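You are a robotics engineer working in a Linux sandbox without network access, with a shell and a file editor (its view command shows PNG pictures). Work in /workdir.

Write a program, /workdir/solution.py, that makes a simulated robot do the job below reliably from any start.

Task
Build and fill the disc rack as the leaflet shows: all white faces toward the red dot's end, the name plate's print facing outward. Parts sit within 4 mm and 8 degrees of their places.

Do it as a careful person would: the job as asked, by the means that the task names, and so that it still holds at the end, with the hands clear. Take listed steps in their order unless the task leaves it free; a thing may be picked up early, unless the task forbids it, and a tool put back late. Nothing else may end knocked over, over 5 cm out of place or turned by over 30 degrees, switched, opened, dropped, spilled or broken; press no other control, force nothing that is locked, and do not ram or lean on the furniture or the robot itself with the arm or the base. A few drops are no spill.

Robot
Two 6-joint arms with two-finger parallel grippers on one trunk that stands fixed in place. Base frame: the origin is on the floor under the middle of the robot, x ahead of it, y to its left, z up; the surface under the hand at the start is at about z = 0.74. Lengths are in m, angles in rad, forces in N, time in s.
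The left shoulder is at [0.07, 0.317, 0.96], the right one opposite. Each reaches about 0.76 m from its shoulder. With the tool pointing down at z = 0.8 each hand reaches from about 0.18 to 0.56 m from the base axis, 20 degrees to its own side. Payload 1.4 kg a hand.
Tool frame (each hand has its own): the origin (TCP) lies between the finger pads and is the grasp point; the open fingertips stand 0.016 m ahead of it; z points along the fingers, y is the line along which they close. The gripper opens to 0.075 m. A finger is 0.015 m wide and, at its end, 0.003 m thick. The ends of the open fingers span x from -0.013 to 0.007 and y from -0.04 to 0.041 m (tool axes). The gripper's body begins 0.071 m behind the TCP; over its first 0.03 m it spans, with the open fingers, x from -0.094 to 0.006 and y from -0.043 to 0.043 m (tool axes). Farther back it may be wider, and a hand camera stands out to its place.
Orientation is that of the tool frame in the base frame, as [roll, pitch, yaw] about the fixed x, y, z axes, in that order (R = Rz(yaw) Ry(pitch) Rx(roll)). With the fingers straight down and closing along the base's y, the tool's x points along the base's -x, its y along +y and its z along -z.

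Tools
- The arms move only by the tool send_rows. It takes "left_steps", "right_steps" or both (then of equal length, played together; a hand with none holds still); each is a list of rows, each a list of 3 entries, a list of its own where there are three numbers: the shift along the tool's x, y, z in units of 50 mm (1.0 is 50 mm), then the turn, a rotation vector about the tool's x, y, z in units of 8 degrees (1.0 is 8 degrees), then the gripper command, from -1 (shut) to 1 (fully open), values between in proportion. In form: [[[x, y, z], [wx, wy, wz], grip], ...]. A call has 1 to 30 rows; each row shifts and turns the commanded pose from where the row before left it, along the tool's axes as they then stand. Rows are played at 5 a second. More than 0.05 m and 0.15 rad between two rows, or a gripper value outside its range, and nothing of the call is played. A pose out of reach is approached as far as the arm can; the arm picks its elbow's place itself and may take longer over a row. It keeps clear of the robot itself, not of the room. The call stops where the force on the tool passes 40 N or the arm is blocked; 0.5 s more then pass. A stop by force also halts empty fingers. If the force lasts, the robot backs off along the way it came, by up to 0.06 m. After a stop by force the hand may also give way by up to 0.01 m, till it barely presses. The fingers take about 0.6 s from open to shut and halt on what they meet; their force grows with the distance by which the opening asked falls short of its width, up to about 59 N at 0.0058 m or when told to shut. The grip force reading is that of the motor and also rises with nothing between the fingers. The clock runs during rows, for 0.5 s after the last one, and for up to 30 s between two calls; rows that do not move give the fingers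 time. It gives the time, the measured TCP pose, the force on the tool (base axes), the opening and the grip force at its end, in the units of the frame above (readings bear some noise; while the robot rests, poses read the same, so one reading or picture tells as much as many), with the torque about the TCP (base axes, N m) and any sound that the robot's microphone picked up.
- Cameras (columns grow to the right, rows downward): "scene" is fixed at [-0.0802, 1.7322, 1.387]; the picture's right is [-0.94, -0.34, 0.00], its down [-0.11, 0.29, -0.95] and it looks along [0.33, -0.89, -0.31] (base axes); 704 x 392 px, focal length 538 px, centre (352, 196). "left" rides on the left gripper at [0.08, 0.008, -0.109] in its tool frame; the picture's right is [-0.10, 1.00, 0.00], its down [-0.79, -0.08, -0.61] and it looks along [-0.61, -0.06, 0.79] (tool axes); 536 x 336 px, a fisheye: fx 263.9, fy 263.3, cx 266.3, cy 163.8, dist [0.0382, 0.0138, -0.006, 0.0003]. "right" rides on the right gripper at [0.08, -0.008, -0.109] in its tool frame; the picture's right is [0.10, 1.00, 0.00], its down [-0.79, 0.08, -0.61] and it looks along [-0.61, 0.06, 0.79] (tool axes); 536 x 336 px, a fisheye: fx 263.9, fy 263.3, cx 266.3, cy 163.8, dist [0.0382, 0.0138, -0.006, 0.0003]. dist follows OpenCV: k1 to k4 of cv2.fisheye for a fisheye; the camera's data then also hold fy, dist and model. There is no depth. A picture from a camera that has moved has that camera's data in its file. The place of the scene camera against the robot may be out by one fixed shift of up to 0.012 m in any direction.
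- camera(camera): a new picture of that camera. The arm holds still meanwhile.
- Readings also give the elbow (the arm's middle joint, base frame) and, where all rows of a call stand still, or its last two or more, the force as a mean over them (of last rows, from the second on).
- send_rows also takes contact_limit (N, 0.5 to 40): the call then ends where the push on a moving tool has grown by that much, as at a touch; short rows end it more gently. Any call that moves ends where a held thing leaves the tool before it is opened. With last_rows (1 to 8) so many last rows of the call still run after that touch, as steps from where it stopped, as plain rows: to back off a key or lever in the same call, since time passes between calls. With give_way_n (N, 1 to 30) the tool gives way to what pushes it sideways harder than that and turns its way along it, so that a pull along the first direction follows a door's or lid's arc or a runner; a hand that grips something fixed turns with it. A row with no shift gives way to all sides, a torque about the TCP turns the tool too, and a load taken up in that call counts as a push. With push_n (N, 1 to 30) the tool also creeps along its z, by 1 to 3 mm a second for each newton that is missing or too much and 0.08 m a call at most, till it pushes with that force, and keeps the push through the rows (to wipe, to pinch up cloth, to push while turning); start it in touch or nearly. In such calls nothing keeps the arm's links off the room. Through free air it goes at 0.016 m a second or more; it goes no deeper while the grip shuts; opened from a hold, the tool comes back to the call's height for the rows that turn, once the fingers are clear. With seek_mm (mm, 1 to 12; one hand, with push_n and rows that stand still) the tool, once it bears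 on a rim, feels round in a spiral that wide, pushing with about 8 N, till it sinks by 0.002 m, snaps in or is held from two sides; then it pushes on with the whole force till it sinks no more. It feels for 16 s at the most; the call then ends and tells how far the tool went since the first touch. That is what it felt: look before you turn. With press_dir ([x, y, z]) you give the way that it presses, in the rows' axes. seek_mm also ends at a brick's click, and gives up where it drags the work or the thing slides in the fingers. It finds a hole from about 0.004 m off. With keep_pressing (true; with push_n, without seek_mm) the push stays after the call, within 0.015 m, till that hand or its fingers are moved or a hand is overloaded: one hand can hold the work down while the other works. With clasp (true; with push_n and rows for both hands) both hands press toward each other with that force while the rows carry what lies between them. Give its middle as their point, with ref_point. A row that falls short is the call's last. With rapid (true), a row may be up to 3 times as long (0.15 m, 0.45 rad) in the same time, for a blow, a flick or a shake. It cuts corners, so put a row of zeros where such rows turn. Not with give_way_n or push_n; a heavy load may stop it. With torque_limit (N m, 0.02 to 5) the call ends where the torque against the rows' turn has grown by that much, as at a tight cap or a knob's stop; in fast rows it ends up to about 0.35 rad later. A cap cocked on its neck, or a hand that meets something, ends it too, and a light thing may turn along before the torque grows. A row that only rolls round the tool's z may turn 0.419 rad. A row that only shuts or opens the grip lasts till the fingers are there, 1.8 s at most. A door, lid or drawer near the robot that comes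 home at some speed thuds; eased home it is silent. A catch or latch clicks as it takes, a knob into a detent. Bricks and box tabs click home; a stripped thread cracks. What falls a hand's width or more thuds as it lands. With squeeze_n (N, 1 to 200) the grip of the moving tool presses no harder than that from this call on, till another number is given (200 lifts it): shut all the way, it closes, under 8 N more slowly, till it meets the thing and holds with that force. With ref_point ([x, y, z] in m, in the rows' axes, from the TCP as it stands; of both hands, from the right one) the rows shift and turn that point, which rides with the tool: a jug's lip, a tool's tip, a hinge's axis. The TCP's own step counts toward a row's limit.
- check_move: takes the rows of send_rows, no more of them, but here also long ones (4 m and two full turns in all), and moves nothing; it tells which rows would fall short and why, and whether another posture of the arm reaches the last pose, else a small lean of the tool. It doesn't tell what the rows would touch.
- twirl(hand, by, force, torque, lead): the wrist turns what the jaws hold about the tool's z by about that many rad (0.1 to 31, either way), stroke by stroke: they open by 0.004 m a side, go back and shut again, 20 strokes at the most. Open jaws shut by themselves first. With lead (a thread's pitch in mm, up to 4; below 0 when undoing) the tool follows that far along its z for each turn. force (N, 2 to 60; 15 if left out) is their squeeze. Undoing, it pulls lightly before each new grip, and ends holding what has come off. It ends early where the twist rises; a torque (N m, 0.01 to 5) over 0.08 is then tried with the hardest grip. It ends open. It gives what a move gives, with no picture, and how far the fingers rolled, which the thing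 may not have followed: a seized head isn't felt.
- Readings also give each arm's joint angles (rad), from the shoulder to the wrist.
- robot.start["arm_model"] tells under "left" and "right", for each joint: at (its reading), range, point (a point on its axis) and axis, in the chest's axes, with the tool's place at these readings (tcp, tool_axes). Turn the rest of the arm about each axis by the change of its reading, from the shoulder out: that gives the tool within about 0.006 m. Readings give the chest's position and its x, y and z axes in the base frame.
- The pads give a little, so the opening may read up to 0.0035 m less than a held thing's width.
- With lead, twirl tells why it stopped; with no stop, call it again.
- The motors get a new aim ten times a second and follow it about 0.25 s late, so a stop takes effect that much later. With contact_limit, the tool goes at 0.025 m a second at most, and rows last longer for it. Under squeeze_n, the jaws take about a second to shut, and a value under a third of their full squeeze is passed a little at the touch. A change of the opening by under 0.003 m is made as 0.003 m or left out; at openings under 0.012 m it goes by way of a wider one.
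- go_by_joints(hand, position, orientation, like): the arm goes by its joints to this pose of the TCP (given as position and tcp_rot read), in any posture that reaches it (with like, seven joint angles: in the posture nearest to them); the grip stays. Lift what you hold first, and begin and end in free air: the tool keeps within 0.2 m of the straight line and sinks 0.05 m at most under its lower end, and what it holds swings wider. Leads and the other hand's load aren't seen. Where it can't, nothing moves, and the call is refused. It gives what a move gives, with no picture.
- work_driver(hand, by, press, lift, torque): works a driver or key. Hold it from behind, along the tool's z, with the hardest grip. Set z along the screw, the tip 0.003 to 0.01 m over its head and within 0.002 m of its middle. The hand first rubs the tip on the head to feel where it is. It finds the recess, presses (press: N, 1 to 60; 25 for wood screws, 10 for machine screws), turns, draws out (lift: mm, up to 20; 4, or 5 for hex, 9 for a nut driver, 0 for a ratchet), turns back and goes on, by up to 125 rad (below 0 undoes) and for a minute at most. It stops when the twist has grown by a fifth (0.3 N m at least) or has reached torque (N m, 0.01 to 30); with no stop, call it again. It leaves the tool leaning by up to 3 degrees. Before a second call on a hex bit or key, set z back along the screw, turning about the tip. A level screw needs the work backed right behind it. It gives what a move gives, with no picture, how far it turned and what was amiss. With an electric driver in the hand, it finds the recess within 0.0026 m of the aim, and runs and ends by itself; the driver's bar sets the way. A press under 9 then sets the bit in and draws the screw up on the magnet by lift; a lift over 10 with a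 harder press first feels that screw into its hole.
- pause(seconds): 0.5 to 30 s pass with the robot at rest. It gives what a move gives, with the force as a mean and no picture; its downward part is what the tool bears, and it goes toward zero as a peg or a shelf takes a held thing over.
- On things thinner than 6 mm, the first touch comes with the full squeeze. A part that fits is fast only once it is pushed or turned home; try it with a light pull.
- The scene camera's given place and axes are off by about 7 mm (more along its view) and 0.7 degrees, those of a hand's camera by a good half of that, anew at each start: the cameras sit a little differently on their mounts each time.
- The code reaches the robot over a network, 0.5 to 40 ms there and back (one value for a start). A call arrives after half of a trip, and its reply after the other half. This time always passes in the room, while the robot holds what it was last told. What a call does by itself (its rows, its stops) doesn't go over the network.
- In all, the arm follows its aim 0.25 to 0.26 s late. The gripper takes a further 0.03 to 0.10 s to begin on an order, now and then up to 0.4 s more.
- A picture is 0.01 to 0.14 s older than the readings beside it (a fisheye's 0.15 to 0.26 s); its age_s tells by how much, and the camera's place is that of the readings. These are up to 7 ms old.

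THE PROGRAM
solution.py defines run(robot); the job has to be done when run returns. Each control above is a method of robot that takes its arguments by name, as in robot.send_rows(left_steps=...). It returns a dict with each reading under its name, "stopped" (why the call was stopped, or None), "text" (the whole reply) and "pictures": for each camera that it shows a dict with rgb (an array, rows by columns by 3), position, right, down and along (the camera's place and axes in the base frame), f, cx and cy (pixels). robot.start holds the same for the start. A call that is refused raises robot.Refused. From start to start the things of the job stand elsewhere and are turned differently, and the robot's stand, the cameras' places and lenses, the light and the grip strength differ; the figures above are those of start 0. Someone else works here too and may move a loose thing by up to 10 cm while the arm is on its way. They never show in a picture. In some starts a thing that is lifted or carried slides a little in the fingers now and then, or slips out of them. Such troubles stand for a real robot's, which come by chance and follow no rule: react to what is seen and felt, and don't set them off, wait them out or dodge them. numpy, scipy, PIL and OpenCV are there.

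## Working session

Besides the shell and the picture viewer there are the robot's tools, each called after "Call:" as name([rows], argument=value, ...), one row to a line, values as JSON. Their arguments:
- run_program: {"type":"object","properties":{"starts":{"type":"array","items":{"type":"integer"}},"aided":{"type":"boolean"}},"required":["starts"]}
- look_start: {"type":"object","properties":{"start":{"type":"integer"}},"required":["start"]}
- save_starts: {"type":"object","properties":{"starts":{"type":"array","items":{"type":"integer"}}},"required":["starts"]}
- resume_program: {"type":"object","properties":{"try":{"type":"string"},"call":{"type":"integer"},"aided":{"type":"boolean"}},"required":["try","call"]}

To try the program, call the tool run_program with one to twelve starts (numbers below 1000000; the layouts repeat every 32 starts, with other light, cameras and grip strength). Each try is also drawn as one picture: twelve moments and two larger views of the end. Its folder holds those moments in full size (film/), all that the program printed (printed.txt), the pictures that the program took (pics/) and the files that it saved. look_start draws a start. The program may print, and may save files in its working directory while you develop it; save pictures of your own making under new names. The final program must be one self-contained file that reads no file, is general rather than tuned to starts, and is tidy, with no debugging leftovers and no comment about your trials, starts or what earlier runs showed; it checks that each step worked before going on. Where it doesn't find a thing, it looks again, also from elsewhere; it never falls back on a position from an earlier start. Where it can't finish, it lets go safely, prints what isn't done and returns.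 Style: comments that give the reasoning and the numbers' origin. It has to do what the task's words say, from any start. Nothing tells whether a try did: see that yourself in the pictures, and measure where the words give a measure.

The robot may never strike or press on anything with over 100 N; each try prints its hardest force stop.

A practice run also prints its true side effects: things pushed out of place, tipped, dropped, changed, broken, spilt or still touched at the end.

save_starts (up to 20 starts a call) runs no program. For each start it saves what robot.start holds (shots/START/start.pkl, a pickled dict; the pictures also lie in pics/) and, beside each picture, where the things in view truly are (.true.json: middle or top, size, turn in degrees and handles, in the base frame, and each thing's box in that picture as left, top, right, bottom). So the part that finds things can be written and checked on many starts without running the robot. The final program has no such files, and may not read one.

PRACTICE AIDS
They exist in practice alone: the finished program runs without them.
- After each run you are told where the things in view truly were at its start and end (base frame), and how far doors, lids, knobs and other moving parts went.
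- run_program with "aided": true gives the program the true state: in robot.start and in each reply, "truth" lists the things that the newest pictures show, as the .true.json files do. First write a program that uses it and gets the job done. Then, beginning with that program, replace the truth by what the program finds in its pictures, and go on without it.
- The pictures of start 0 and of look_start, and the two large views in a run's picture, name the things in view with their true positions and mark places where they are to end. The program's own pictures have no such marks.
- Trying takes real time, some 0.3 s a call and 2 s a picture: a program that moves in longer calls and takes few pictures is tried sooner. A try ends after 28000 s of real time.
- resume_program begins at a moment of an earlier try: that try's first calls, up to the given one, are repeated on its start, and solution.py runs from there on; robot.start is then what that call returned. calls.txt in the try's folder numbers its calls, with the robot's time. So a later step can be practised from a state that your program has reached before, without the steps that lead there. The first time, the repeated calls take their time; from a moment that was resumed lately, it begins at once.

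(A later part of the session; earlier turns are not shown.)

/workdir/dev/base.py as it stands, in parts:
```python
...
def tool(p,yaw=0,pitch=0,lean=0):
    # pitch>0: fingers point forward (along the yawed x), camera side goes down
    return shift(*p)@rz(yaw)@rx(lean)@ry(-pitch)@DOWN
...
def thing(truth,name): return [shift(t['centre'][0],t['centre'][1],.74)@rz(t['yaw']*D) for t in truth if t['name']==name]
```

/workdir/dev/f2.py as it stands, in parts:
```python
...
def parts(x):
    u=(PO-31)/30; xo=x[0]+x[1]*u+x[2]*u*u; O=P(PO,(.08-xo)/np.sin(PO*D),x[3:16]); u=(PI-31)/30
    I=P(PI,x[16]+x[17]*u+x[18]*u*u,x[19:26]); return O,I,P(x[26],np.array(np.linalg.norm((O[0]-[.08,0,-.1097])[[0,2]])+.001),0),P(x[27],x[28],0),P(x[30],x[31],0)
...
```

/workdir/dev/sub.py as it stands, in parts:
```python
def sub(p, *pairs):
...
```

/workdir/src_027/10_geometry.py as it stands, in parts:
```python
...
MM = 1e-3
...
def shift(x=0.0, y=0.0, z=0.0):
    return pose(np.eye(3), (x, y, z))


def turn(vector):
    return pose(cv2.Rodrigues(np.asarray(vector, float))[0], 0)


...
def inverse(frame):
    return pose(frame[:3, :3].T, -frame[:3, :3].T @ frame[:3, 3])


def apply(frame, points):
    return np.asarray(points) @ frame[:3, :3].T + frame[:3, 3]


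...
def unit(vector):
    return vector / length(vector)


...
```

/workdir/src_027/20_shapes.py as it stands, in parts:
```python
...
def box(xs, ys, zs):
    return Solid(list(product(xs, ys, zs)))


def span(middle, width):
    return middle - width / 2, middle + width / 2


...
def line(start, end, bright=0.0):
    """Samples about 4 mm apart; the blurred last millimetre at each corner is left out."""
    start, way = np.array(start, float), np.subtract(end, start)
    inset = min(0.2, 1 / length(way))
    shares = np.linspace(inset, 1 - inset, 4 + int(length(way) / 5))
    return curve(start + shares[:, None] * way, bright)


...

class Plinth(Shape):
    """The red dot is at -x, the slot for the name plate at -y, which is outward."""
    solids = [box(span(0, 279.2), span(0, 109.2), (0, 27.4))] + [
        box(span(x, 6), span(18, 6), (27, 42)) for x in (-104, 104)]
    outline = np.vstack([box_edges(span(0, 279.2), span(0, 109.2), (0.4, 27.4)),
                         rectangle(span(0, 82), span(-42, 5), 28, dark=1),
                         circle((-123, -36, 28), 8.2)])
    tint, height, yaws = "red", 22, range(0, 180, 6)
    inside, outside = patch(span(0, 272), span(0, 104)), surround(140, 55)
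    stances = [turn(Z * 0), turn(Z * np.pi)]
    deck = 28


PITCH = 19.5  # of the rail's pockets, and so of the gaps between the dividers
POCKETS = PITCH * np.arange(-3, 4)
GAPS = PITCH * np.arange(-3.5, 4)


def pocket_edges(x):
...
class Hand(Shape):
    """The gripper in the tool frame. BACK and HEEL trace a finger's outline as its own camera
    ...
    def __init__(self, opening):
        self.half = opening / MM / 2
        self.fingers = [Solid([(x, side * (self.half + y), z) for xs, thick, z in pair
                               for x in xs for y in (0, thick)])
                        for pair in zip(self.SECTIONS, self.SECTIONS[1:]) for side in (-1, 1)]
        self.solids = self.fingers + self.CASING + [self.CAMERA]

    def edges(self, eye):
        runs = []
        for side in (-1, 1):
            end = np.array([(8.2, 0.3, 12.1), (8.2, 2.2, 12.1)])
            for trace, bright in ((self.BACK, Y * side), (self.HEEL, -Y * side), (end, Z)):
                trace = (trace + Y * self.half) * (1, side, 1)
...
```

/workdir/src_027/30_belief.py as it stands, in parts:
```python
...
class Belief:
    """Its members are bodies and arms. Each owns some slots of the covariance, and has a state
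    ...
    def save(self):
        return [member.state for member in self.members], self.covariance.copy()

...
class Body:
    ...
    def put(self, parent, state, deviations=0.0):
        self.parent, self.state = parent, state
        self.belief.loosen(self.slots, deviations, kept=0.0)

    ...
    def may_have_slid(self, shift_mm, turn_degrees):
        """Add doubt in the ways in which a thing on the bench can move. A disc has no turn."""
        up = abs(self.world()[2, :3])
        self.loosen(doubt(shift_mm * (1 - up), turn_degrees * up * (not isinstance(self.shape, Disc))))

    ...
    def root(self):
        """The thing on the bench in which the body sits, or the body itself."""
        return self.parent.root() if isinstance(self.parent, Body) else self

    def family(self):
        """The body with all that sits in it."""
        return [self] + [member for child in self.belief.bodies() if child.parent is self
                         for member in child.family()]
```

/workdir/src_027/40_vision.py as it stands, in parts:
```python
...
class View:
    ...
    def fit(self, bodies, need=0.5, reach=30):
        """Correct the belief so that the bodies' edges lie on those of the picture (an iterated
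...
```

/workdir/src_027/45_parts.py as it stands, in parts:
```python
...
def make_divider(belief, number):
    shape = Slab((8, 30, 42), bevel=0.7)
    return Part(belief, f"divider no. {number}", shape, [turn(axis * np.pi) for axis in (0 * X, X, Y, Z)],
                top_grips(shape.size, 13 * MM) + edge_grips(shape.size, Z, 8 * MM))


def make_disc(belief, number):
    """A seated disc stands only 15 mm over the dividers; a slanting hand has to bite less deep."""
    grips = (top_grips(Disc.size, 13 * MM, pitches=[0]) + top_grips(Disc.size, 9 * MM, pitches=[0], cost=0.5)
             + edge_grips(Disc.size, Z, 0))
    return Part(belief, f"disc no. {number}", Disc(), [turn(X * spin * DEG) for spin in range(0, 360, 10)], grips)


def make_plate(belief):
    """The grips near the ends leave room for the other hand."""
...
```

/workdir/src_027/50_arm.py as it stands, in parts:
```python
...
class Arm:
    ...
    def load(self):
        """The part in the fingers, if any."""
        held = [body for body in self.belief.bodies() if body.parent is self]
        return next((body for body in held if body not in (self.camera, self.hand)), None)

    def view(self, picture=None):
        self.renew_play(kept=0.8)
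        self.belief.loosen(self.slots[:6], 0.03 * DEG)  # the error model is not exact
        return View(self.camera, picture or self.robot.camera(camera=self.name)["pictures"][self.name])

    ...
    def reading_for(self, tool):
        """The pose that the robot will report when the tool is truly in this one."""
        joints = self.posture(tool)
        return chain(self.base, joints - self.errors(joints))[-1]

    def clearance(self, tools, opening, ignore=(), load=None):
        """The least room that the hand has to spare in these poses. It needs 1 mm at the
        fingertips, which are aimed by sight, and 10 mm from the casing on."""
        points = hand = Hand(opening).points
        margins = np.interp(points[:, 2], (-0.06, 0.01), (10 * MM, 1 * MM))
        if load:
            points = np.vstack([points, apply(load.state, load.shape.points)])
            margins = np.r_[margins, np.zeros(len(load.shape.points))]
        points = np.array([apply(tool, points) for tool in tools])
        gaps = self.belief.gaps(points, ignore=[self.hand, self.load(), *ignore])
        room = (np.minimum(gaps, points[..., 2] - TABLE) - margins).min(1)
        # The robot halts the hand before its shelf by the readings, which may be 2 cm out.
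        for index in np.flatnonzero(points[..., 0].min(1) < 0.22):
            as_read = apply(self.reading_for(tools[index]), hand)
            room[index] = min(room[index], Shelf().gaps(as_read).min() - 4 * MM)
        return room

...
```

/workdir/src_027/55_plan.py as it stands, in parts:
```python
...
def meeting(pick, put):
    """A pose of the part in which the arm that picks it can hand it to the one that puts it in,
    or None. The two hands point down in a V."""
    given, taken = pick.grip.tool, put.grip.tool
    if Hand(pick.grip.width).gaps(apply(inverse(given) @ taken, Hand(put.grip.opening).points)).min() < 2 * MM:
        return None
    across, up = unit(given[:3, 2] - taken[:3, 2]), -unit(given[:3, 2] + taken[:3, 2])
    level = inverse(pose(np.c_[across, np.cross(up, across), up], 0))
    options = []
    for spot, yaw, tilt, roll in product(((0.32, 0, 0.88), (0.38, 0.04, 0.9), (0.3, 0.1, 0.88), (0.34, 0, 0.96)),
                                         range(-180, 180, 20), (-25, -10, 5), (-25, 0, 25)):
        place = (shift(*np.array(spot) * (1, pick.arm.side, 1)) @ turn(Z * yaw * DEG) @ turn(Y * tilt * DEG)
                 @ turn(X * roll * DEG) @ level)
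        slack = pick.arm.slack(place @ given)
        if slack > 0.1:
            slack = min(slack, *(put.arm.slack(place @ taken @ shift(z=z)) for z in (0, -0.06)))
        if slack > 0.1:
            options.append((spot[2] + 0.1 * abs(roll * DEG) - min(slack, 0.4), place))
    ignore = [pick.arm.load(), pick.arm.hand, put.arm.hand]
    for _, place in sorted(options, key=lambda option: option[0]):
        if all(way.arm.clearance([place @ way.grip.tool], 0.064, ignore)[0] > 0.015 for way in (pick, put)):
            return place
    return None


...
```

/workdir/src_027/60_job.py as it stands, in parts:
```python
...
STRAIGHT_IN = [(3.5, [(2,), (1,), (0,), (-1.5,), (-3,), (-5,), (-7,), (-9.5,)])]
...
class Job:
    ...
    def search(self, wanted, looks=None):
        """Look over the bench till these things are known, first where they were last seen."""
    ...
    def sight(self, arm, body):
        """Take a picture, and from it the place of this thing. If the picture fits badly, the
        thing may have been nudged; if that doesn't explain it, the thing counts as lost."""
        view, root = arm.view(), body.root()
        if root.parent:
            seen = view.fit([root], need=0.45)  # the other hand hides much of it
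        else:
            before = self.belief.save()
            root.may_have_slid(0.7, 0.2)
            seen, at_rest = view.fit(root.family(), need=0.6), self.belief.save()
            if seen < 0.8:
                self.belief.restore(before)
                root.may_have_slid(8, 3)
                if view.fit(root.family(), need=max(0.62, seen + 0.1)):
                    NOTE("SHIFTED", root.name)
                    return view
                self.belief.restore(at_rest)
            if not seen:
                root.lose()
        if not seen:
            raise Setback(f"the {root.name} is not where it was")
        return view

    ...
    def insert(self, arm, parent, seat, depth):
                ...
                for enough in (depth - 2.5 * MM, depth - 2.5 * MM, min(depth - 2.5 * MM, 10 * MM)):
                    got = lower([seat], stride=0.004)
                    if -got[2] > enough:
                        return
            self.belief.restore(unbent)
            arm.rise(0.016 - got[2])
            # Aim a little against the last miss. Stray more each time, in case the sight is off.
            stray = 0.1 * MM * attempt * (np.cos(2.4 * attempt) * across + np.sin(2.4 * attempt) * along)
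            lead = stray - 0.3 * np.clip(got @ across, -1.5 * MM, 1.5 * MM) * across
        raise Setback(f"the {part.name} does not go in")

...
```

View /workdir/v/m.png

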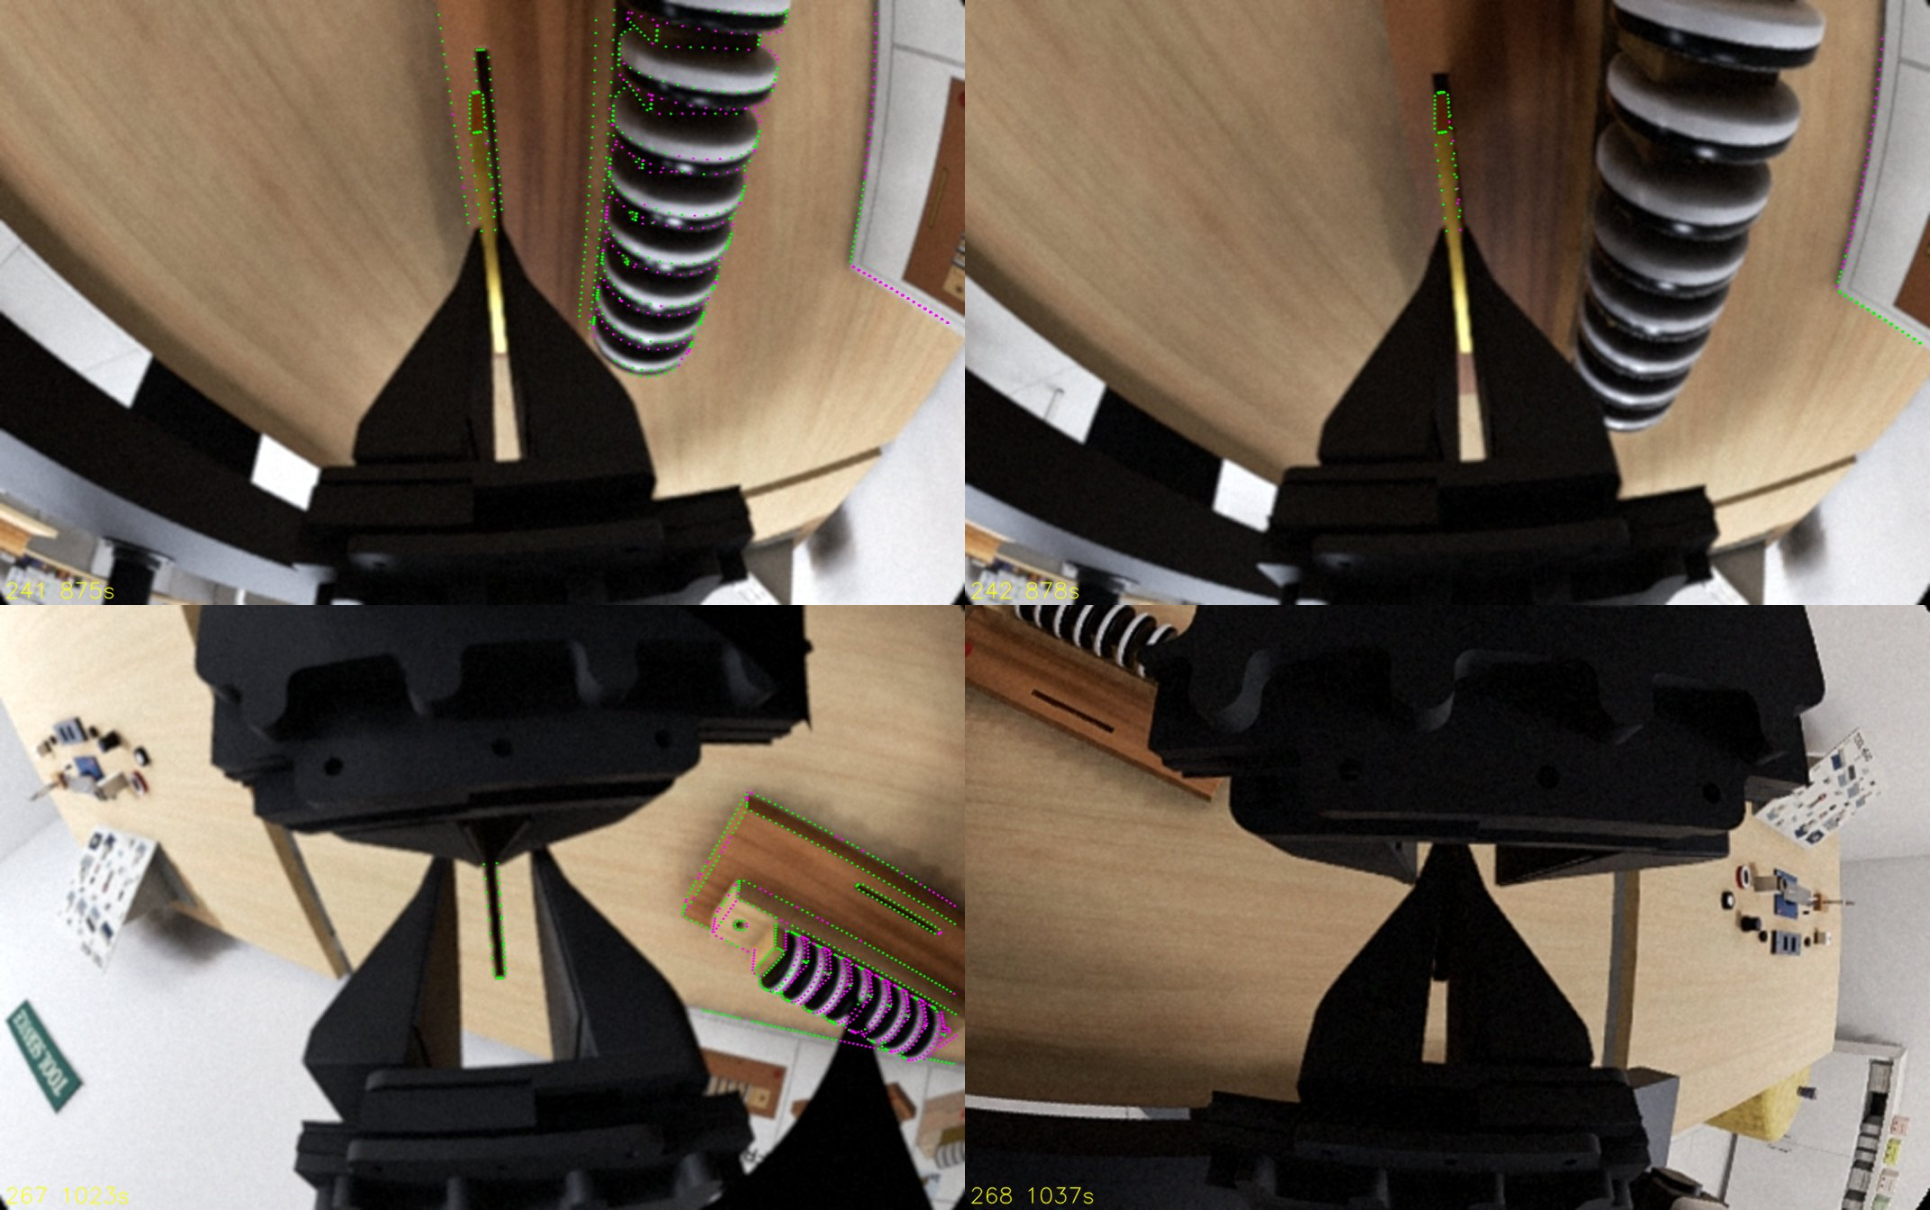

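```bash
cd /workdir/dev && python3 - <<'EOF'
from sub import sub
sub('src/20_shapes.py',
'''    stances = [turn(Z * 0), turn(Z * np.pi)]
    deck = 28
''','''    stances = [turn(Z * 0), turn(Z * np.pi)]
    deck = 28

    def edges(self, eye):
        """From low in front, the corners alone can't tell a turn from a shift. The flanks of the
        pegs can, so they count twice."""
        feet = [peg + side * 4 * unit(np.cross(Z, eye / MM - peg)) for peg in PEGS for side in (-1, 1)]
        return np.vstack([self.outline] + [line(foot, foot + 14 * Z) for foot in feet] * 2)
''',
'''class Plinth(Shape):
''','''PEGS = np.array([(-104, 18, 28), (104, 18, 28)])


class Plinth(Shape):
''',
'''box(span(x, 6), span(18, 6), (27, 42)) for x in (-104, 104)]''','''box(span(x, 6), span(y, 6), (27, 42)) for x, y, _ in PEGS]''',
'''        self.solids = self.fingers + self.CASING + [self.CAMERA]
''','''        self.solids = self.fingers + self.CASING + [self.CAMERA]

    def margins(self):
        """The room that each point needs: 1 mm at the fingertips, which are aimed by sight, and
        10 mm from the casing on."""
        return np.interp(self.points[:, 2] / MM, (-60, 10), (10, 1)) * MM
''')
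sub('src/50_arm.py',
('''        """The least room that the hand has to spare in these poses. It needs''','''        if load:'''),
'''        """The least room that the hand has to spare in each of these poses."""
        hand = Hand(opening)
        points, margins = hand.points, hand.margins()
''',
'apply(self.reading_for(tools[index]), hand)','apply(self.reading_for(tools[index]), hand.points)')
sub('src/55_plan.py',
('''    if Hand(pick.grip.width).gaps(''','''    across, up ='''),
'''    for taker in (Hand(put.grip.width), Hand(put.grip.opening)):
        gaps = Hand(pick.grip.width).gaps(apply(inverse(given) @ taken, taker.points))
        if (gaps < 2 * taker.margins()).any():  # the errors of both arms add up
            return None
''')
sub('src/60_job.py',
'''            before = self.belief.save()
            root.may_have_slid(0.7, 0.2)
            seen, at_rest = view.fit(root.family(), need=0.6), self.belief.save()
''','''            # Parts rock a little in their sockets, so a filled rack fits less well than a lone thing.
            before, need = self.belief.save(), 0.45 if len(root.family()) > 8 else 0.55
            root.may_have_slid(0.7, 0.2)
            seen, at_rest = view.fit(root.family(), need), self.belief.save()
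''',
'''            lead = stray - 0.3 * np.clip(got @ across, -1.5 * MM, 1.5 * MM) * across
''','''            lead = stray - 0.3 * (np.clip(got @ across, -1.5 * MM, 1.5 * MM) * across
                                  + np.clip(got @ along, -5 * MM, 5 * MM) * along * (stages is STRAIGHT_IN))
''')
EOF
cat > hp.py <<'EOF'
from dbg import *
import re, collections
S=load(); from sol import *
B=Belief(); parts={'disc':make_disc(B,1),'name':make_plate(B),'divider':make_divider(B,1)}
used=collections.Counter()
for f in glob.glob('/workdir/runs/02[57]_*/log.txt'):
    for l in open(f):
        m=re.search(r'PLAN (\w+).* (left|right) [\d.]+ (left|right) [\d.]+ (\d+) (\d+)',l)
        if m and m[2]!=m[3]: used[m[1],int(m[4]),int(m[5])]+=1
def spare(a,b):
    return min((Hand(a.width).gaps(apply(inverse(a.tool)@b.tool,t.points))-2*t.margins()).min() for t in (Hand(b.width),Hand(b.opening)))/MM
for (k,i,j),n in sorted(used.items()): print(k,i,j,n,round(spare(parts[k].grips[i],parts[k].grips[j]),1))
for k,p in parts.items():
    G=p.grips; puts=[j for j,g in enumerate(G) if abs(g.tool[0,1])>.9]
    print(k)
    for i in range(0,len(G),1 if k=='disc' else 3): print(f'{i:3d}',''.join('#' if spare(G[i],G[j])>0 else '.' for j in puts))
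EOF
python3 hp.py
```

```text
disc 5 0 47 3.6
disc 5 1 14 3.6
disc 6 0 4 6.2
disc 6 1 3 6.2
disc 7 0 2 8.7
disc 7 1 1 8.7
disc 8 0 4 8.9
disc 9 0 3 8.9
disc 9 1 2 8.9
disc 10 0 4 10.2
disc 12 0 49 3.6
disc 12 1 12 3.6
disc 13 0 2 6.2
disc 13 1 1 6.2
disc 14 0 1 8.7
disc 14 1 4 8.7
disc 15 0 2 8.9
disc 15 1 1 8.9
disc 16 0 2 8.9
disc 16 1 12 8.9
disc 17 0 8 10.2
disc 17 1 2 10.2
name 16 2 4 -16.3
disc
  0 ....
  1 ....
  2 ....
  3 ....
  4 ####
  5 ####
  6 ####
  7 ####
  8 ####
  9 ####
 10 ####
 11 ####
 12 ####
 13 ####
 14 ####
 15 ####
 16 ####
 17 ####
name
  0 ................................................................................................
  3 ................................................................................................
  6 ................................................................................................
  9 ................................................................................................
 12 ................................................................................................
 15 ................................................................................................
 18 ................................................................................................
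 21 ................................................................................................
 24 ................................................................................................
 27 ................................................................................................
 30 ................................................................................................
 33 ................................................................................................
 36 ................................................................................................
 39 ................................................................................................
 42 ................................................................................................
 45 ................................................................................................
 48 ................................................................................................
 51 ................................................................................................
 54 ................................................................................................
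 57 ................................................................................................
 60 ................................................................................................
 63 ..............................................................................###...............
 66 #########...............#######################....#############................................
 69 ###########...........########################......############................................
 72 #########................#####################......############................................
 75 ##########............#########################.....############................................
 78 ................................................................................................
 81 ................................................................................................
 84 ................................................................................................
 87 ................................................................................................
 90 ................................................................................................
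 93 ................................#.............................##................................
 96 ................................................................................................
 99 ................................................................................................
102 ................................................................................................
105 ................................................................................................
108 ................................................................................................
111 .........################...........................................##########################..
114 ......####################..........................................###########################.
117 ..........##############.............................................########################...
120 ......####################.........................................############################.
123 ......######################........................................###########################.
divider
  0 ................................
  3 ................................
  6 ................................
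  9 ................................
 12 ................................
 15 ................................
 18 ................................
 21 ................................
 24 ................................
 27 ................................
 30 ................................
 33 ################################
 36 ################################
 39 ################################
 42 ################################
 45 ################################
```

```bash
cd /workdir/dev && python3 - <<'EOF'
from sub import sub
sub('src/55_plan.py','gaps < 2 * taker.margins()','gaps < 1.5 * taker.margins()')
EOF
cat dry2.sh; timeout 560 sh dry2.sh 2>&1 | tail -40 | cut -c1-200; cd .. && ./build.sh
```

```text
(python dry.py 18 0 1 2 3 4 5 6 7 8 9 > /tmp/a 2>&1 & python dry.py 10 11 12 13 14 15 16 17 19 20 21 > /tmp/b 2>&1; wait); cat /tmp/a /tmp/b | cut -c1-130 | uniq | sed 's/ pictures.*//; s/^  */;/' | awk '/^[0-9]/{print $0 s; s=""; next}{s=s $0}'
18 795s 215;RELAY disc no. 1 right 0.11;RELAY disc no. 3 right 0.12;RELAY rail left 0.26;PLAN rail left 0.93 left 1.6 13 13;PULL [-0.12  0.2 ];DRAG disc no. 7 [ 0.21 -0.36];DRAG disc no. 7 [ 0.22 -0.3
0 641s 188;RELAY rail left 0.34;PLAN name plate left 1.51 left 0.31 6 6
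1 610s 185
2 628s 185
3 664s 192;PULL [ 0.   -0.04];DRAG disc no. 8 [0.7 0. ];DRAG disc no. 8 [ 0.67 -0.01]
4 642s 189;PULL [ 0.  -0.1];DRAG disc no. 8 [0.7  0.01];PLAN disc no. 8 right 1.64 left 0.2 17 0;PLAN name plate left 1.56 left 0.35 22 22
5 619s 187;PLAN name plate left 1.75 left 0.52 21 21
6 665s 191;RELAY disc no. 3 left 0.12;RELAY rail left 0.55
7 637s 188;DRAG name plate [0.6  0.52];PLAN name plate left 1.62 left 0.51 21 21
8 636s 188;PULL [-0.   -0.06];DRAG disc no. 7 [ 0.75 -0.23]
9 665s 192;RELAY rail left 2.59;DRAG disc no. 7 [ 0.18 -0.04];DRAG disc no. 7 [ 0.19 -0.  ];PLAN disc no. 8 right 1.94 left 0.1 10 0
10 672s 192;RELAY rail left 0.4;RELAY disc no. 8 left 0.93
11 650s 192;RELAY disc no. 8 left 3.24;PULL [ 0.   -0.04];RELAY disc no. 7 left 1.14
12 631s 185
13 686s 195;RELAY disc no. 2 left 0.11;RELAY disc no. 8 right 0.81;RELAY rail left 0.21;PULL [ 0.06 -0.18]
14 643s 188;RELAY rail left 0.46
15 625s 186
16 626s 190;RELAY rail left 0.47
17 688s 195;RELAY rail left 0.43;DRAG disc no. 6 [ 0.21 -0.05];RELAY disc no. 8 left 0.88
19 618s 186;PULL [0.  0.1];PLAN disc no. 8 left 0.12 right 0.39 12 1;route left  clear -0.002 slack 0.70 [0.448 0.161 0.854] [ 0.26  -0.142  0.808]
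20 659s 192;PULL [ 0.  -0.1];DRAG disc no. 8 [ 0.73 -0.08];DRAG disc no. 8 [ 0.69 -0.06]
21 625s 185
1929 solution.py
```

Call:
run_program(starts=[178,142,210,199,211,212,195,201,208,200])

```text
start 178: the program ran to its end; ended at 1098 s after 818 calls; force stops 0; side effects: none; picture: runs/029_start178/film.png
truly, at the start (base frame, m): rack plinth middle [0.625, -0.082, 0.761], turned 46.0 degrees; rack rail middle [0.445, -0.042, 0.764], turned -136.0 degrees; divider middle [0.6, 0.188, 0.767], turned -136.0 degrees; divider middle [0.574, 0.163, 0.767], turned -136.0 degrees; divider middle [0.548, 0.138, 0.767], turned -136.0 degrees; divider middle [0.522, 0.113, 0.767], turned -136.0 degrees; divider middle [0.646, 0.14, 0.767], turned -136.0 degrees; divider middle [0.62, 0.115, 0.767], turned -136.0 degrees; divider middle [0.594, 0.09, 0.767], turned -136.0 degrees; name plate middle [0.644, 0.064, 0.761], turned -136.0 degrees; show disc middle [0.286, -0.388, 0.745], turned -125.0 degrees; show disc middle [0.247, -0.232, 0.745], turned -151.0 degrees; show disc middle [0.261, -0.029, 0.745], turned 28.0 degrees; show disc middle [0.436, -0.153, 0.745], turned -134.0 degrees; show disc middle [0.354, -0.343, 0.745], turned -159.0 degrees; show disc middle [0.514, -0.416, 0.745], turned -131.0 degrees
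truly, at the end (base frame, m): rack plinth middle [0.41, -0.025, 0.761], turned 41.0 degrees; rack rail middle [0.398, -0.012, 0.792], turned -139.0 degrees; divider middle [0.354, -0.05, 0.795], turned -139.0 degrees; divider middle [0.369, -0.037, 0.795], turned -139.0 degrees; divider middle [0.384, -0.025, 0.795], turned -139.0 degrees; divider middle [0.398, -0.012, 0.795], turned -139.0 degrees; divider middle [0.414, 0.001, 0.795], turned -139.0 degrees; divider middle [0.428, 0.013, 0.795], turned -139.0 degrees; divider middle [0.443, 0.026, 0.795], turned -139.0 degrees; name plate middle [0.438, -0.057, 0.774], turned 41.0 degrees; show disc middle [0.421, 0.008, 0.809], turned 131.0 degrees; show disc middle [0.377, -0.031, 0.809], turned 131.0 degrees; show disc middle [0.347, -0.056, 0.809], turned 131.0 degrees; show disc middle [0.362, -0.045, 0.809], turned -49.0 degrees; show disc middle [0.436, 0.02, 0.809], turned -49.0 degrees; show disc middle [0.451, 0.033, 0.809], turned 131.0 degrees
Trying again, as the right hand stays 5 mm off its aim at the disc no. 3.
robot 1098s, real 1181s, cpu 172s, 259 pictures

start 142: the program ran to its end; ended at 922 s after 767 calls; force stops 0; side effects: none; picture: runs/029_start142/film.png
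truly, at the start (base frame, m): rack plinth middle [0.508, 0.211, 0.761], turned -107.0 degrees; rack rail middle [0.298, 0.272, 0.764], turned -107.0 degrees; divider middle [0.357, 0.576, 0.767], turned -72.0 degrees; divider middle [0.368, 0.542, 0.767], turned -72.0 degrees; divider middle [0.379, 0.507, 0.767], turned -72.0 degrees; divider middle [0.39, 0.473, 0.767], turned -72.0 degrees; divider middle [0.42, 0.596, 0.767], turned -72.0 degrees; divider middle [0.431, 0.562, 0.767], turned -72.0 degrees; divider middle [0.442, 0.528, 0.767], turned -72.0 degrees; name plate middle [0.488, 0.562, 0.761], turned -72.0 degrees; show disc middle [0.542, -0.117, 0.745], turned 65.0 degrees; show disc middle [0.34, 0.011, 0.745], turned -73.0 degrees; show disc middle [0.354, -0.209, 0.745], turned -52.0 degrees; show disc middle [0.421, 0.017, 0.745], turned -91.0 degrees; show disc middle [0.36, -0.088, 0.745], turned -63.0 degrees; show disc middle [0.313, 0.085, 0.745], turned -137.0 degrees
truly, at the end (base frame, m): rack plinth middle [0.508, 0.211, 0.761], turned -107.0 degrees; rack rail middle [0.525, 0.205, 0.792], turned -107.0 degrees; divider middle [0.542, 0.261, 0.795], turned -107.0 degrees; divider middle [0.537, 0.242, 0.795], turned -107.0 degrees; divider middle [0.531, 0.223, 0.795], turned -107.0 degrees; divider middle [0.525, 0.205, 0.795], turned -107.0 degrees; divider middle [0.52, 0.186, 0.795], turned -107.0 degrees; divider middle [0.514, 0.168, 0.795], turned -107.0 degrees; divider middle [0.508, 0.149, 0.795], turned -107.0 degrees; name plate middle [0.468, 0.222, 0.774], turned -107.0 degrees; show disc middle [0.511, 0.159, 0.809], turned 163.0 degrees; show disc middle [0.539, 0.252, 0.809], turned 163.0 degrees; show disc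 middle [0.528, 0.215, 0.809], turned -17.0 degrees; show disc middle [0.522, 0.196, 0.809], turned 163.0 degrees; show disc middle [0.533, 0.234, 0.809], turned 163.0 degrees; show disc middle [0.545, 0.271, 0.809], turned -17.0 degrees
robot 922s, real 1074s, cpu 140s, 258 pictures

start 210: the program ran to its end; ended at 1137 s after 868 calls; force stops 0; side effects: none; picture: runs/029_start210/film.png
truly, at the start (base frame, m): rack plinth middle [0.625, -0.082, 0.761], turned 46.0 degrees; rack rail middle [0.445, -0.042, 0.764], turned -136.0 degrees; divider middle [0.6, 0.188, 0.767], turned -136.0 degrees; divider middle [0.574, 0.163, 0.767], turned -136.0 degrees; divider middle [0.548, 0.138, 0.767], turned -136.0 degrees; divider middle [0.522, 0.113, 0.767], turned -136.0 degrees; divider middle [0.646, 0.14, 0.767], turned -136.0 degrees; divider middle [0.62, 0.115, 0.767], turned -136.0 degrees; divider middle [0.594, 0.09, 0.767], turned -136.0 degrees; name plate middle [0.644, 0.064, 0.761], turned -136.0 degrees; show disc middle [0.286, -0.388, 0.745], turned -125.0 degrees; show disc middle [0.247, -0.232, 0.745], turned -151.0 degrees; show disc middle [0.261, -0.029, 0.745], turned 28.0 degrees; show disc middle [0.436, -0.153, 0.745], turned -134.0 degrees; show disc middle [0.354, -0.343, 0.745], turned -159.0 degrees; show disc middle [0.514, -0.416, 0.745], turned -131.0 degrees
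truly, at the end (base frame, m): rack plinth middle [0.394, -0.024, 0.761], turned 47.0 degrees; rack rail middle [0.38, -0.012, 0.792], turned -133.0 degrees; divider middle [0.353, -0.04, 0.795], turned -133.0 degrees; divider middle [0.367, -0.026, 0.795], turned -133.0 degrees; divider middle [0.38, -0.012, 0.795], turned -133.0 degrees; divider middle [0.393, 0.002, 0.795], turned -133.0 degrees; divider middle [0.407, 0.016, 0.795], turned -133.0 degrees; divider middle [0.42, 0.031, 0.795], turned -133.0 degrees; name plate middle [0.424, -0.053, 0.774], turned 47.0 degrees; show disc middle [0.4, 0.009, 0.809], turned 137.0 degrees; show disc middle [0.36, -0.033, 0.809], turned 137.0 degrees; show disc middle [0.334, -0.062, 0.809], turned -43.0 degrees; show disc middle [0.347, -0.047, 0.809], turned -43.0 degrees; show disc middle [0.413, 0.024, 0.809], turned -43.0 degrees; show disc middle [0.428, 0.038, 0.809], turned 137.0 degrees; show disc middle [0.387, -0.004, 0.809], turned -43.0 degrees
Trying again, as the rail has come off its pegs.
robot 1136s, real 1248s, cpu 182s, 278 pictures

start 199: the program ran to its end; ended at 739 s after 589 calls; force stops 0; side effects: none; picture: runs/029_start199/film.png
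truly, at the start (base frame, m): rack plinth middle [0.505, 0.232, 0.761], turned 93.0 degrees; rack rail middle [0.327, 0.296, 0.764], turned 134.0 degrees; divider middle [0.466, 0.547, 0.767], turned -77.0 degrees; divider middle [0.475, 0.512, 0.767], turned -77.0 degrees; divider middle [0.483, 0.477, 0.767], turned -77.0 degrees; divider middle [0.491, 0.442, 0.767], turned -77.0 degrees; divider middle [0.531, 0.562, 0.767], turned -77.0 degrees; divider middle [0.539, 0.527, 0.767], turned -77.0 degrees; divider middle [0.547, 0.492, 0.767], turned -77.0 degrees; name plate middle [0.596, 0.522, 0.761], turned -77.0 degrees; show disc middle [0.625, -0.232, 0.745], turned 48.0 degrees; show disc middle [0.405, -0.016, 0.745], turned -114.0 degrees; show disc middle [0.376, 0.078, 0.745], turned -58.0 degrees; show disc middle [0.524, 0.036, 0.745], turned -77.0 degrees; show disc middle [0.39, -0.109, 0.745], turned -87.0 degrees; show disc middle [0.311, -0.115, 0.745], turned -62.0 degrees
truly, at the end (base frame, m): rack plinth middle [0.505, 0.232, 0.761], turned 93.0 degrees; rack rail middle [0.487, 0.231, 0.792], turned 93.0 degrees; divider middle [0.489, 0.172, 0.795], turned -87.0 degrees; divider middle [0.488, 0.192, 0.795], turned -87.0 degrees; divider middle [0.487, 0.211, 0.795], turned -87.0 degrees; divider middle [0.486, 0.231, 0.795], turned -87.0 degrees; name plate middle [0.547, 0.234, 0.774], turned 93.0 degrees; show disc middle [0.483, 0.3, 0.809], turned 3.0 degrees; show disc middle [0.488, 0.22, 0.809], turned 3.0 degrees; show disc middle [0.489, 0.182, 0.809], turned -177.0 degrees; show disc middle [0.486, 0.259, 0.809], turned 3.0 degrees; show disc middle [0.487, 0.202, 0.809], turned 3.0 degrees; show disc middle [0.49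, 0.162, 0.809], turned -177.0 degrees; show disc middle [0.485, 0.279, 0.809], turned 3.0 degrees; show disc middle [0.487, 0.241, 0.809], turned -177.0 degrees; slotted block middle [0.53, 0.506, 0.748], turned -77.0 degrees
robot 739s, real 862s, cpu 87s, 193 pictures

start 211: the program ran to its end; ended at 782 s after 597 calls; force stops 0; side effects: none; picture: runs/029_start211/film.png
truly, at the start (base frame, m): rack plinth middle [0.565, 0.102, 0.761], turned 90.0 degrees; rack rail middle [0.456, 0.19, 0.764], turned -93.0 degrees; divider middle [0.412, 0.462, 0.767], turned -88.0 degrees; divider middle [0.413, 0.426, 0.767], turned -88.0 degrees; divider middle [0.414, 0.39, 0.767], turned -88.0 degrees; divider middle [0.416, 0.355, 0.767], turned -88.0 degrees; divider middle [0.478, 0.465, 0.767], turned -88.0 degrees; divider middle [0.479, 0.429, 0.767], turned -88.0 degrees; divider middle [0.48, 0.393, 0.767], turned -88.0 degrees; name plate middle [0.534, 0.413, 0.761], turned -88.0 degrees; show disc middle [0.369, 0.176, 0.745], turned 155.0 degrees; show disc middle [0.419, -0.13, 0.745], turned -66.0 degrees; show disc middle [0.603, -0.257, 0.745], turned 139.0 degrees; show disc middle [0.378, 0.021, 0.745], turned -85.0 degrees; show disc middle [0.488, -0.129, 0.745], turned -88.0 degrees; show disc middle [0.267, -0.142, 0.745], turned 160.0 degrees
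truly, at the end (base frame, m): rack plinth middle [0.468, 0.102, 0.761], turned 90.0 degrees; rack rail middle [0.449, 0.102, 0.792], turned -90.0 degrees; divider middle [0.449, 0.102, 0.795], turned -90.0 degrees; divider middle [0.449, 0.122, 0.795], turned -90.0 degrees; divider middle [0.449, 0.141, 0.795], turned -90.0 degrees; divider middle [0.449, 0.161, 0.795], turned -90.0 degrees; name plate middle [0.51, 0.102, 0.774], turned 90.0 degrees; show disc middle [0.449, 0.074, 0.809], turned 0.0 degrees; show disc middle [0.449, 0.093, 0.809], turned 0.0 degrees; show disc middle [0.449, 0.152, 0.809], turned 0.0 degrees; show disc middle [0.449, 0.053, 0.809], turned 0.0 degrees; show disc middle [0.449, 0.113, 0.809], turned 1.0 degrees; show disc middle [0.449, 0.033, 0.809], turned 180.0 degrees; show disc middle [0.449, 0.132, 0.809], turned 0.0 degrees; show disc middle [0.448, 0.171, 0.809], turned 1.0 degrees; slotted block middle [0.466, 0.41, 0.748], turned -88.0 degrees
robot 782s, real 918s, cpu 110s, 195 pictures

start 212: the program ran to its end; ended at 943 s after 795 calls; force stops 0; side effects: none; picture: runs/029_start212/film.png
truly, at the start (base frame, m): rack plinth middle [0.603, 0.171, 0.761], turned -97.0 degrees; rack rail middle [0.41, 0.155, 0.764], turned -45.0 degrees; divider middle [0.424, 0.483, 0.767], turned -84.0 degrees; divider middle [0.427, 0.448, 0.767], turned -84.0 degrees; divider middle [0.431, 0.412, 0.767], turned -84.0 degrees; divider middle [0.434, 0.376, 0.767], turned -84.0 degrees; divider middle [0.489, 0.49, 0.767], turned -84.0 degrees; divider middle [0.493, 0.454, 0.767], turned -84.0 degrees; divider middle [0.496, 0.418, 0.767], turned -84.0 degrees; name plate middle [0.548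, 0.442, 0.761], turned -84.0 degrees; show disc middle [0.37, 0.009, 0.745], turned -151.0 degrees; show disc middle [0.424, -0.072, 0.745], turned -114.0 degrees; show disc middle [0.63, -0.147, 0.745], turned 2.0 degrees; show disc middle [0.507, -0.024, 0.745], turned -84.0 degrees; show disc middle [0.482, -0.142, 0.745], turned -97.0 degrees; show disc middle [0.725, -0.068, 0.745], turned 173.0 degrees
truly, at the end (base frame, m): rack plinth middle [0.508, 0.184, 0.761], turned -97.0 degrees; rack rail middle [0.525, 0.181, 0.792], turned -97.0 degrees; divider middle [0.532, 0.239, 0.795], turned -97.0 degrees; divider middle [0.53, 0.22, 0.795], turned -97.0 degrees; divider middle [0.528, 0.201, 0.795], turned -97.0 degrees; name plate middle [0.466, 0.189, 0.774], turned -97.0 degrees; show disc middle [0.534, 0.25, 0.809], turned 173.0 degrees; show disc middle [0.528, 0.21, 0.809], turned 173.0 degrees; show disc middle [0.519, 0.132, 0.809], turned 173.0 degrees; show disc middle [0.524, 0.172, 0.809], turned 173.0 degrees; show disc middle [0.526, 0.191, 0.809], turned 173.0 degrees; show disc middle [0.517, 0.113, 0.809], turned 173.0 degrees; show disc middle [0.522, 0.153, 0.809], turned 173.0 degrees; show disc middle [0.531, 0.23, 0.809], turned 173.0 degrees; slotted block middle [0.481, 0.435, 0.748], turned -84.0 degrees
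robot 943s, real 1109s, cpu 130s, 268 pictures

start 195: the program ran to its end; ended at 922 s after 759 calls; force stops 0; side effects: none; picture: runs/029_start195/film.png
truly, at the start (base frame, m): rack plinth middle [0.566, 0.237, 0.761], turned -101.0 degrees; rack rail middle [0.346, 0.27, 0.764], turned -66.0 degrees; divider middle [0.357, 0.556, 0.767], turned -96.0 degrees; divider middle [0.353, 0.52, 0.767], turned -96.0 degrees; divider middle [0.349, 0.485, 0.767], turned -96.0 degrees; divider middle [0.345, 0.449, 0.767], turned -96.0 degrees; divider middle [0.422, 0.549, 0.767], turned -96.0 degrees; divider middle [0.418, 0.513, 0.767], turned -96.0 degrees; divider middle [0.414, 0.477, 0.767], turned -96.0 degrees; name plate middle [0.47, 0.489, 0.761], turned -96.0 degrees; show disc middle [0.289, 0.062, 0.745], turned 155.0 degrees; show disc middle [0.392, 0.073, 0.745], turned -84.0 degrees; show disc middle [0.284, -0.109, 0.745], turned 81.0 degrees; show disc middle [0.467, 0.02, 0.745], turned -92.0 degrees; show disc middle [0.494, -0.053, 0.745], turned -110.0 degrees; show disc middle [0.391, -0.235, 0.745], turned -93.0 degrees
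truly, at the end (base frame, m): rack plinth middle [0.534, 0.243, 0.761], turned -100.0 degrees; rack rail middle [0.551, 0.24, 0.792], turned -100.0 degrees; divider middle [0.551, 0.24, 0.795], turned -100.0 degrees; divider middle [0.548, 0.221, 0.795], turned -100.0 degrees; divider middle [0.544, 0.202, 0.795], turned -100.0 degrees; divider middle [0.541, 0.183, 0.795], turned -100.0 degrees; name plate middle [0.492, 0.251, 0.774], turned -100.0 degrees; show disc middle [0.563, 0.307, 0.809], turned 170.0 degrees; show disc middle [0.557, 0.269, 0.809], turned 170.0 degrees; show disc middle [0.56, 0.288, 0.809], turned 169.0 degrees; show disc middle [0.549, 0.231, 0.809], turned 170.0 degrees; show disc middle [0.546, 0.211, 0.809], turned 169.0 degrees; show disc middle [0.553, 0.25, 0.809], turned -10.0 degrees; show disc middle [0.543, 0.193, 0.809], turned 170.0 degrees; show disc middle [0.538, 0.173, 0.809], turned -11.0 degrees; slotted block middle [0.403, 0.497, 0.748], turned -96.0 degrees
Trying again, as the divider no. 5 does not go in.
robot 922s, real 1053s, cpu 118s, 253 pictures

start 201: the program ran to its end; ended at 837 s after 647 calls; force stops 0; side effects: none; picture: runs/029_start201/film.png
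truly, at the start (base frame, m): rack plinth middle [0.422, 0.23, 0.761], turned -91.0 degrees; rack rail middle [0.222, 0.202, 0.764], turned -121.0 degrees; divider middle [0.324, 0.534, 0.767], turned -72.0 degrees; divider middle [0.336, 0.5, 0.767], turned -72.0 degrees; divider middle [0.347, 0.465, 0.767], turned -72.0 degrees; divider middle [0.358, 0.431, 0.767], turned -72.0 degrees; divider middle [0.387, 0.554, 0.767], turned -72.0 degrees; divider middle [0.398, 0.52, 0.767], turned -72.0 degrees; divider middle [0.41, 0.486, 0.767], turned -72.0 degrees; name plate middle [0.455, 0.52, 0.761], turned -72.0 degrees; show disc middle [0.254, -0.019, 0.745], turned -20.0 degrees; show disc middle [0.18, -0.032, 0.745], turned -102.0 degrees; show disc middle [0.369, -0.186, 0.745], turned -22.0 degrees; show disc middle [0.401, 0.021, 0.745], turned -70.0 degrees; show disc middle [0.343, -0.096, 0.745], turned -70.0 degrees; show disc middle [0.24, -0.159, 0.745], turned -92.0 degrees
truly, at the end (base frame, m): rack plinth middle [0.422, 0.23, 0.761], turned -91.0 degrees; rack rail middle [0.439, 0.229, 0.792], turned 89.0 degrees; divider middle [0.439, 0.229, 0.795], turned -91.0 degrees; divider middle [0.439, 0.21, 0.795], turned -91.0 degrees; divider middle [0.439, 0.191, 0.795], turned -91.0 degrees; divider middle [0.438, 0.171, 0.795], turned -91.0 degrees; name plate middle [0.38, 0.231, 0.774], turned -91.0 degrees; show disc middle [0.439, 0.278, 0.809], turned -1.0 degrees; show disc middle [0.44, 0.298, 0.809], turned -1.0 degrees; show disc middle [0.439, 0.2, 0.809], turned -1.0 degrees; show disc middle [0.439, 0.22, 0.809], turned 179.0 degrees; show disc middle [0.44, 0.239, 0.809], turned 179.0 degrees; show disc middle [0.44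, 0.259, 0.809], turned -1.0 degrees; show disc middle [0.439, 0.181, 0.809], turned 179.0 degrees; show disc middle [0.437, 0.161, 0.809], turned 179.0 degrees; slotted block middle [0.391, 0.499, 0.748], turned -72.0 degrees
Trying again, as no free place is known for the rail.
robot 837s, real 959s, cpu 119s, 210 pictures

start 208: the program ran to its end; ended at 860 s after 679 calls; force stops 0; side effects: none; picture: runs/029_start208/film.png
truly, at the start (base frame, m): rack plinth middle [0.493, 0.187, 0.761], turned -104.0 degrees; rack rail middle [0.295, 0.197, 0.764], turned 118.0 degrees; divider middle [0.323, 0.502, 0.767], turned -79.0 degrees; divider middle [0.33, 0.467, 0.767], turned -79.0 degrees; divider middle [0.337, 0.432, 0.767], turned -79.0 degrees; divider middle [0.343, 0.396, 0.767], turned -79.0 degrees; divider middle [0.388, 0.515, 0.767], turned -79.0 degrees; divider middle [0.395, 0.479, 0.767], turned -79.0 degrees; divider middle [0.401, 0.444, 0.767], turned -79.0 degrees; name plate middle [0.451, 0.472, 0.761], turned -79.0 degrees; show disc middle [0.465, -0.233, 0.745], turned -78.0 degrees; show disc middle [0.391, -0.113, 0.745], turned -84.0 degrees; show disc middle [0.299, -0.212, 0.745], turned 0.0 degrees; show disc middle [0.491, -0.012, 0.745], turned -106.0 degrees; show disc middle [0.536, -0.125, 0.745], turned -89.0 degrees; show disc middle [0.275, 0.005, 0.745], turned -35.0 degrees
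truly, at the end (base frame, m): rack plinth middle [0.493, 0.187, 0.761], turned -104.0 degrees; rack rail middle [0.51, 0.184, 0.792], turned 76.0 degrees; divider middle [0.524, 0.24, 0.795], turned -104.0 degrees; divider middle [0.519, 0.221, 0.795], turned -104.0 degrees; divider middle [0.514, 0.203, 0.795], turned -104.0 degrees; divider middle [0.509, 0.184, 0.795], turned -104.0 degrees; divider middle [0.505, 0.164, 0.795], turned -104.0 degrees; divider middle [0.5, 0.146, 0.795], turned -104.0 degrees; divider middle [0.495, 0.127, 0.795], turned -104.0 degrees; name plate middle [0.452, 0.198, 0.774], turned -104.0 degrees; show disc middle [0.503, 0.155, 0.809], turned -14.0 degrees; show disc middle [0.512, 0.192, 0.809], turned 166.0 degrees; show disc middle [0.521, 0.231, 0.809], turned -14.0 degrees; show disc middle [0.507, 0.174, 0.809], turned 166.0 degrees; show disc middle [0.498, 0.136, 0.809], turned 166.0 degrees; show disc middle [0.526, 0.25, 0.809], turned -14.0 degrees
Trying again, as no free place is known for the rail.
robot 860s, real 1017s, cpu 114s, 224 pictures

start 200: the program ran to its end; ended at 844 s after 663 calls; force stops 0; side effects: none; picture: runs/029_start200/film.png
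truly, at the start (base frame, m): rack plinth middle [0.516, 0.105, 0.761], turned -86.0 degrees; rack rail middle [0.323, 0.18, 0.764], turned -48.0 degrees; divider middle [0.429, 0.442, 0.767], turned -77.0 degrees; divider middle [0.437, 0.407, 0.767], turned -77.0 degrees; divider middle [0.445, 0.372, 0.767], turned -77.0 degrees; divider middle [0.454, 0.337, 0.767], turned -77.0 degrees; divider middle [0.493, 0.457, 0.767], turned -77.0 degrees; divider middle [0.501, 0.422, 0.767], turned -77.0 degrees; divider middle [0.51, 0.387, 0.767], turned -77.0 degrees; name plate middle [0.558, 0.417, 0.761], turned -77.0 degrees; show disc middle [0.748, -0.266, 0.745], turned 124.0 degrees; show disc middle [0.411, -0.151, 0.745], turned -65.0 degrees; show disc middle [0.333, 0.024, 0.745], turned 105.0 degrees; show disc middle [0.492, -0.088, 0.745], turned -90.0 degrees; show disc middle [0.508, -0.214, 0.745], turned -116.0 degrees; show disc middle [0.398, -0.051, 0.745], turned -172.0 degrees
truly, at the end (base frame, m): rack plinth middle [0.477, 0.138, 0.761], turned -86.0 degrees; rack rail middle [0.494, 0.139, 0.792], turned -86.0 degrees; divider middle [0.49, 0.198, 0.795], turned -86.0 degrees; divider middle [0.491, 0.178, 0.795], turned -86.0 degrees; divider middle [0.493, 0.159, 0.795], turned -86.0 degrees; divider middle [0.494, 0.139, 0.795], turned -86.0 degrees; name plate middle [0.435, 0.135, 0.774], turned -86.0 degrees; show disc middle [0.499, 0.07, 0.809], turned -176.0 degrees; show disc middle [0.492, 0.169, 0.809], turned -176.0 degrees; show disc middle [0.489, 0.208, 0.809], turned -176.0 degrees; show disc middle [0.493, 0.15, 0.809], turned -176.0 degrees; show disc middle [0.497, 0.111, 0.809], turned -176.0 degrees; show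 disc middle [0.491, 0.189, 0.809], turned -176.0 degrees; show disc middle [0.498, 0.09, 0.809], turned -176.0 degrees; show disc middle [0.495, 0.13, 0.809], turned 4.0 degrees; slotted block middle [0.492, 0.401, 0.748], turned -77.0 degrees
robot 844s, real 943s, cpu 105s, 215 pictures
```

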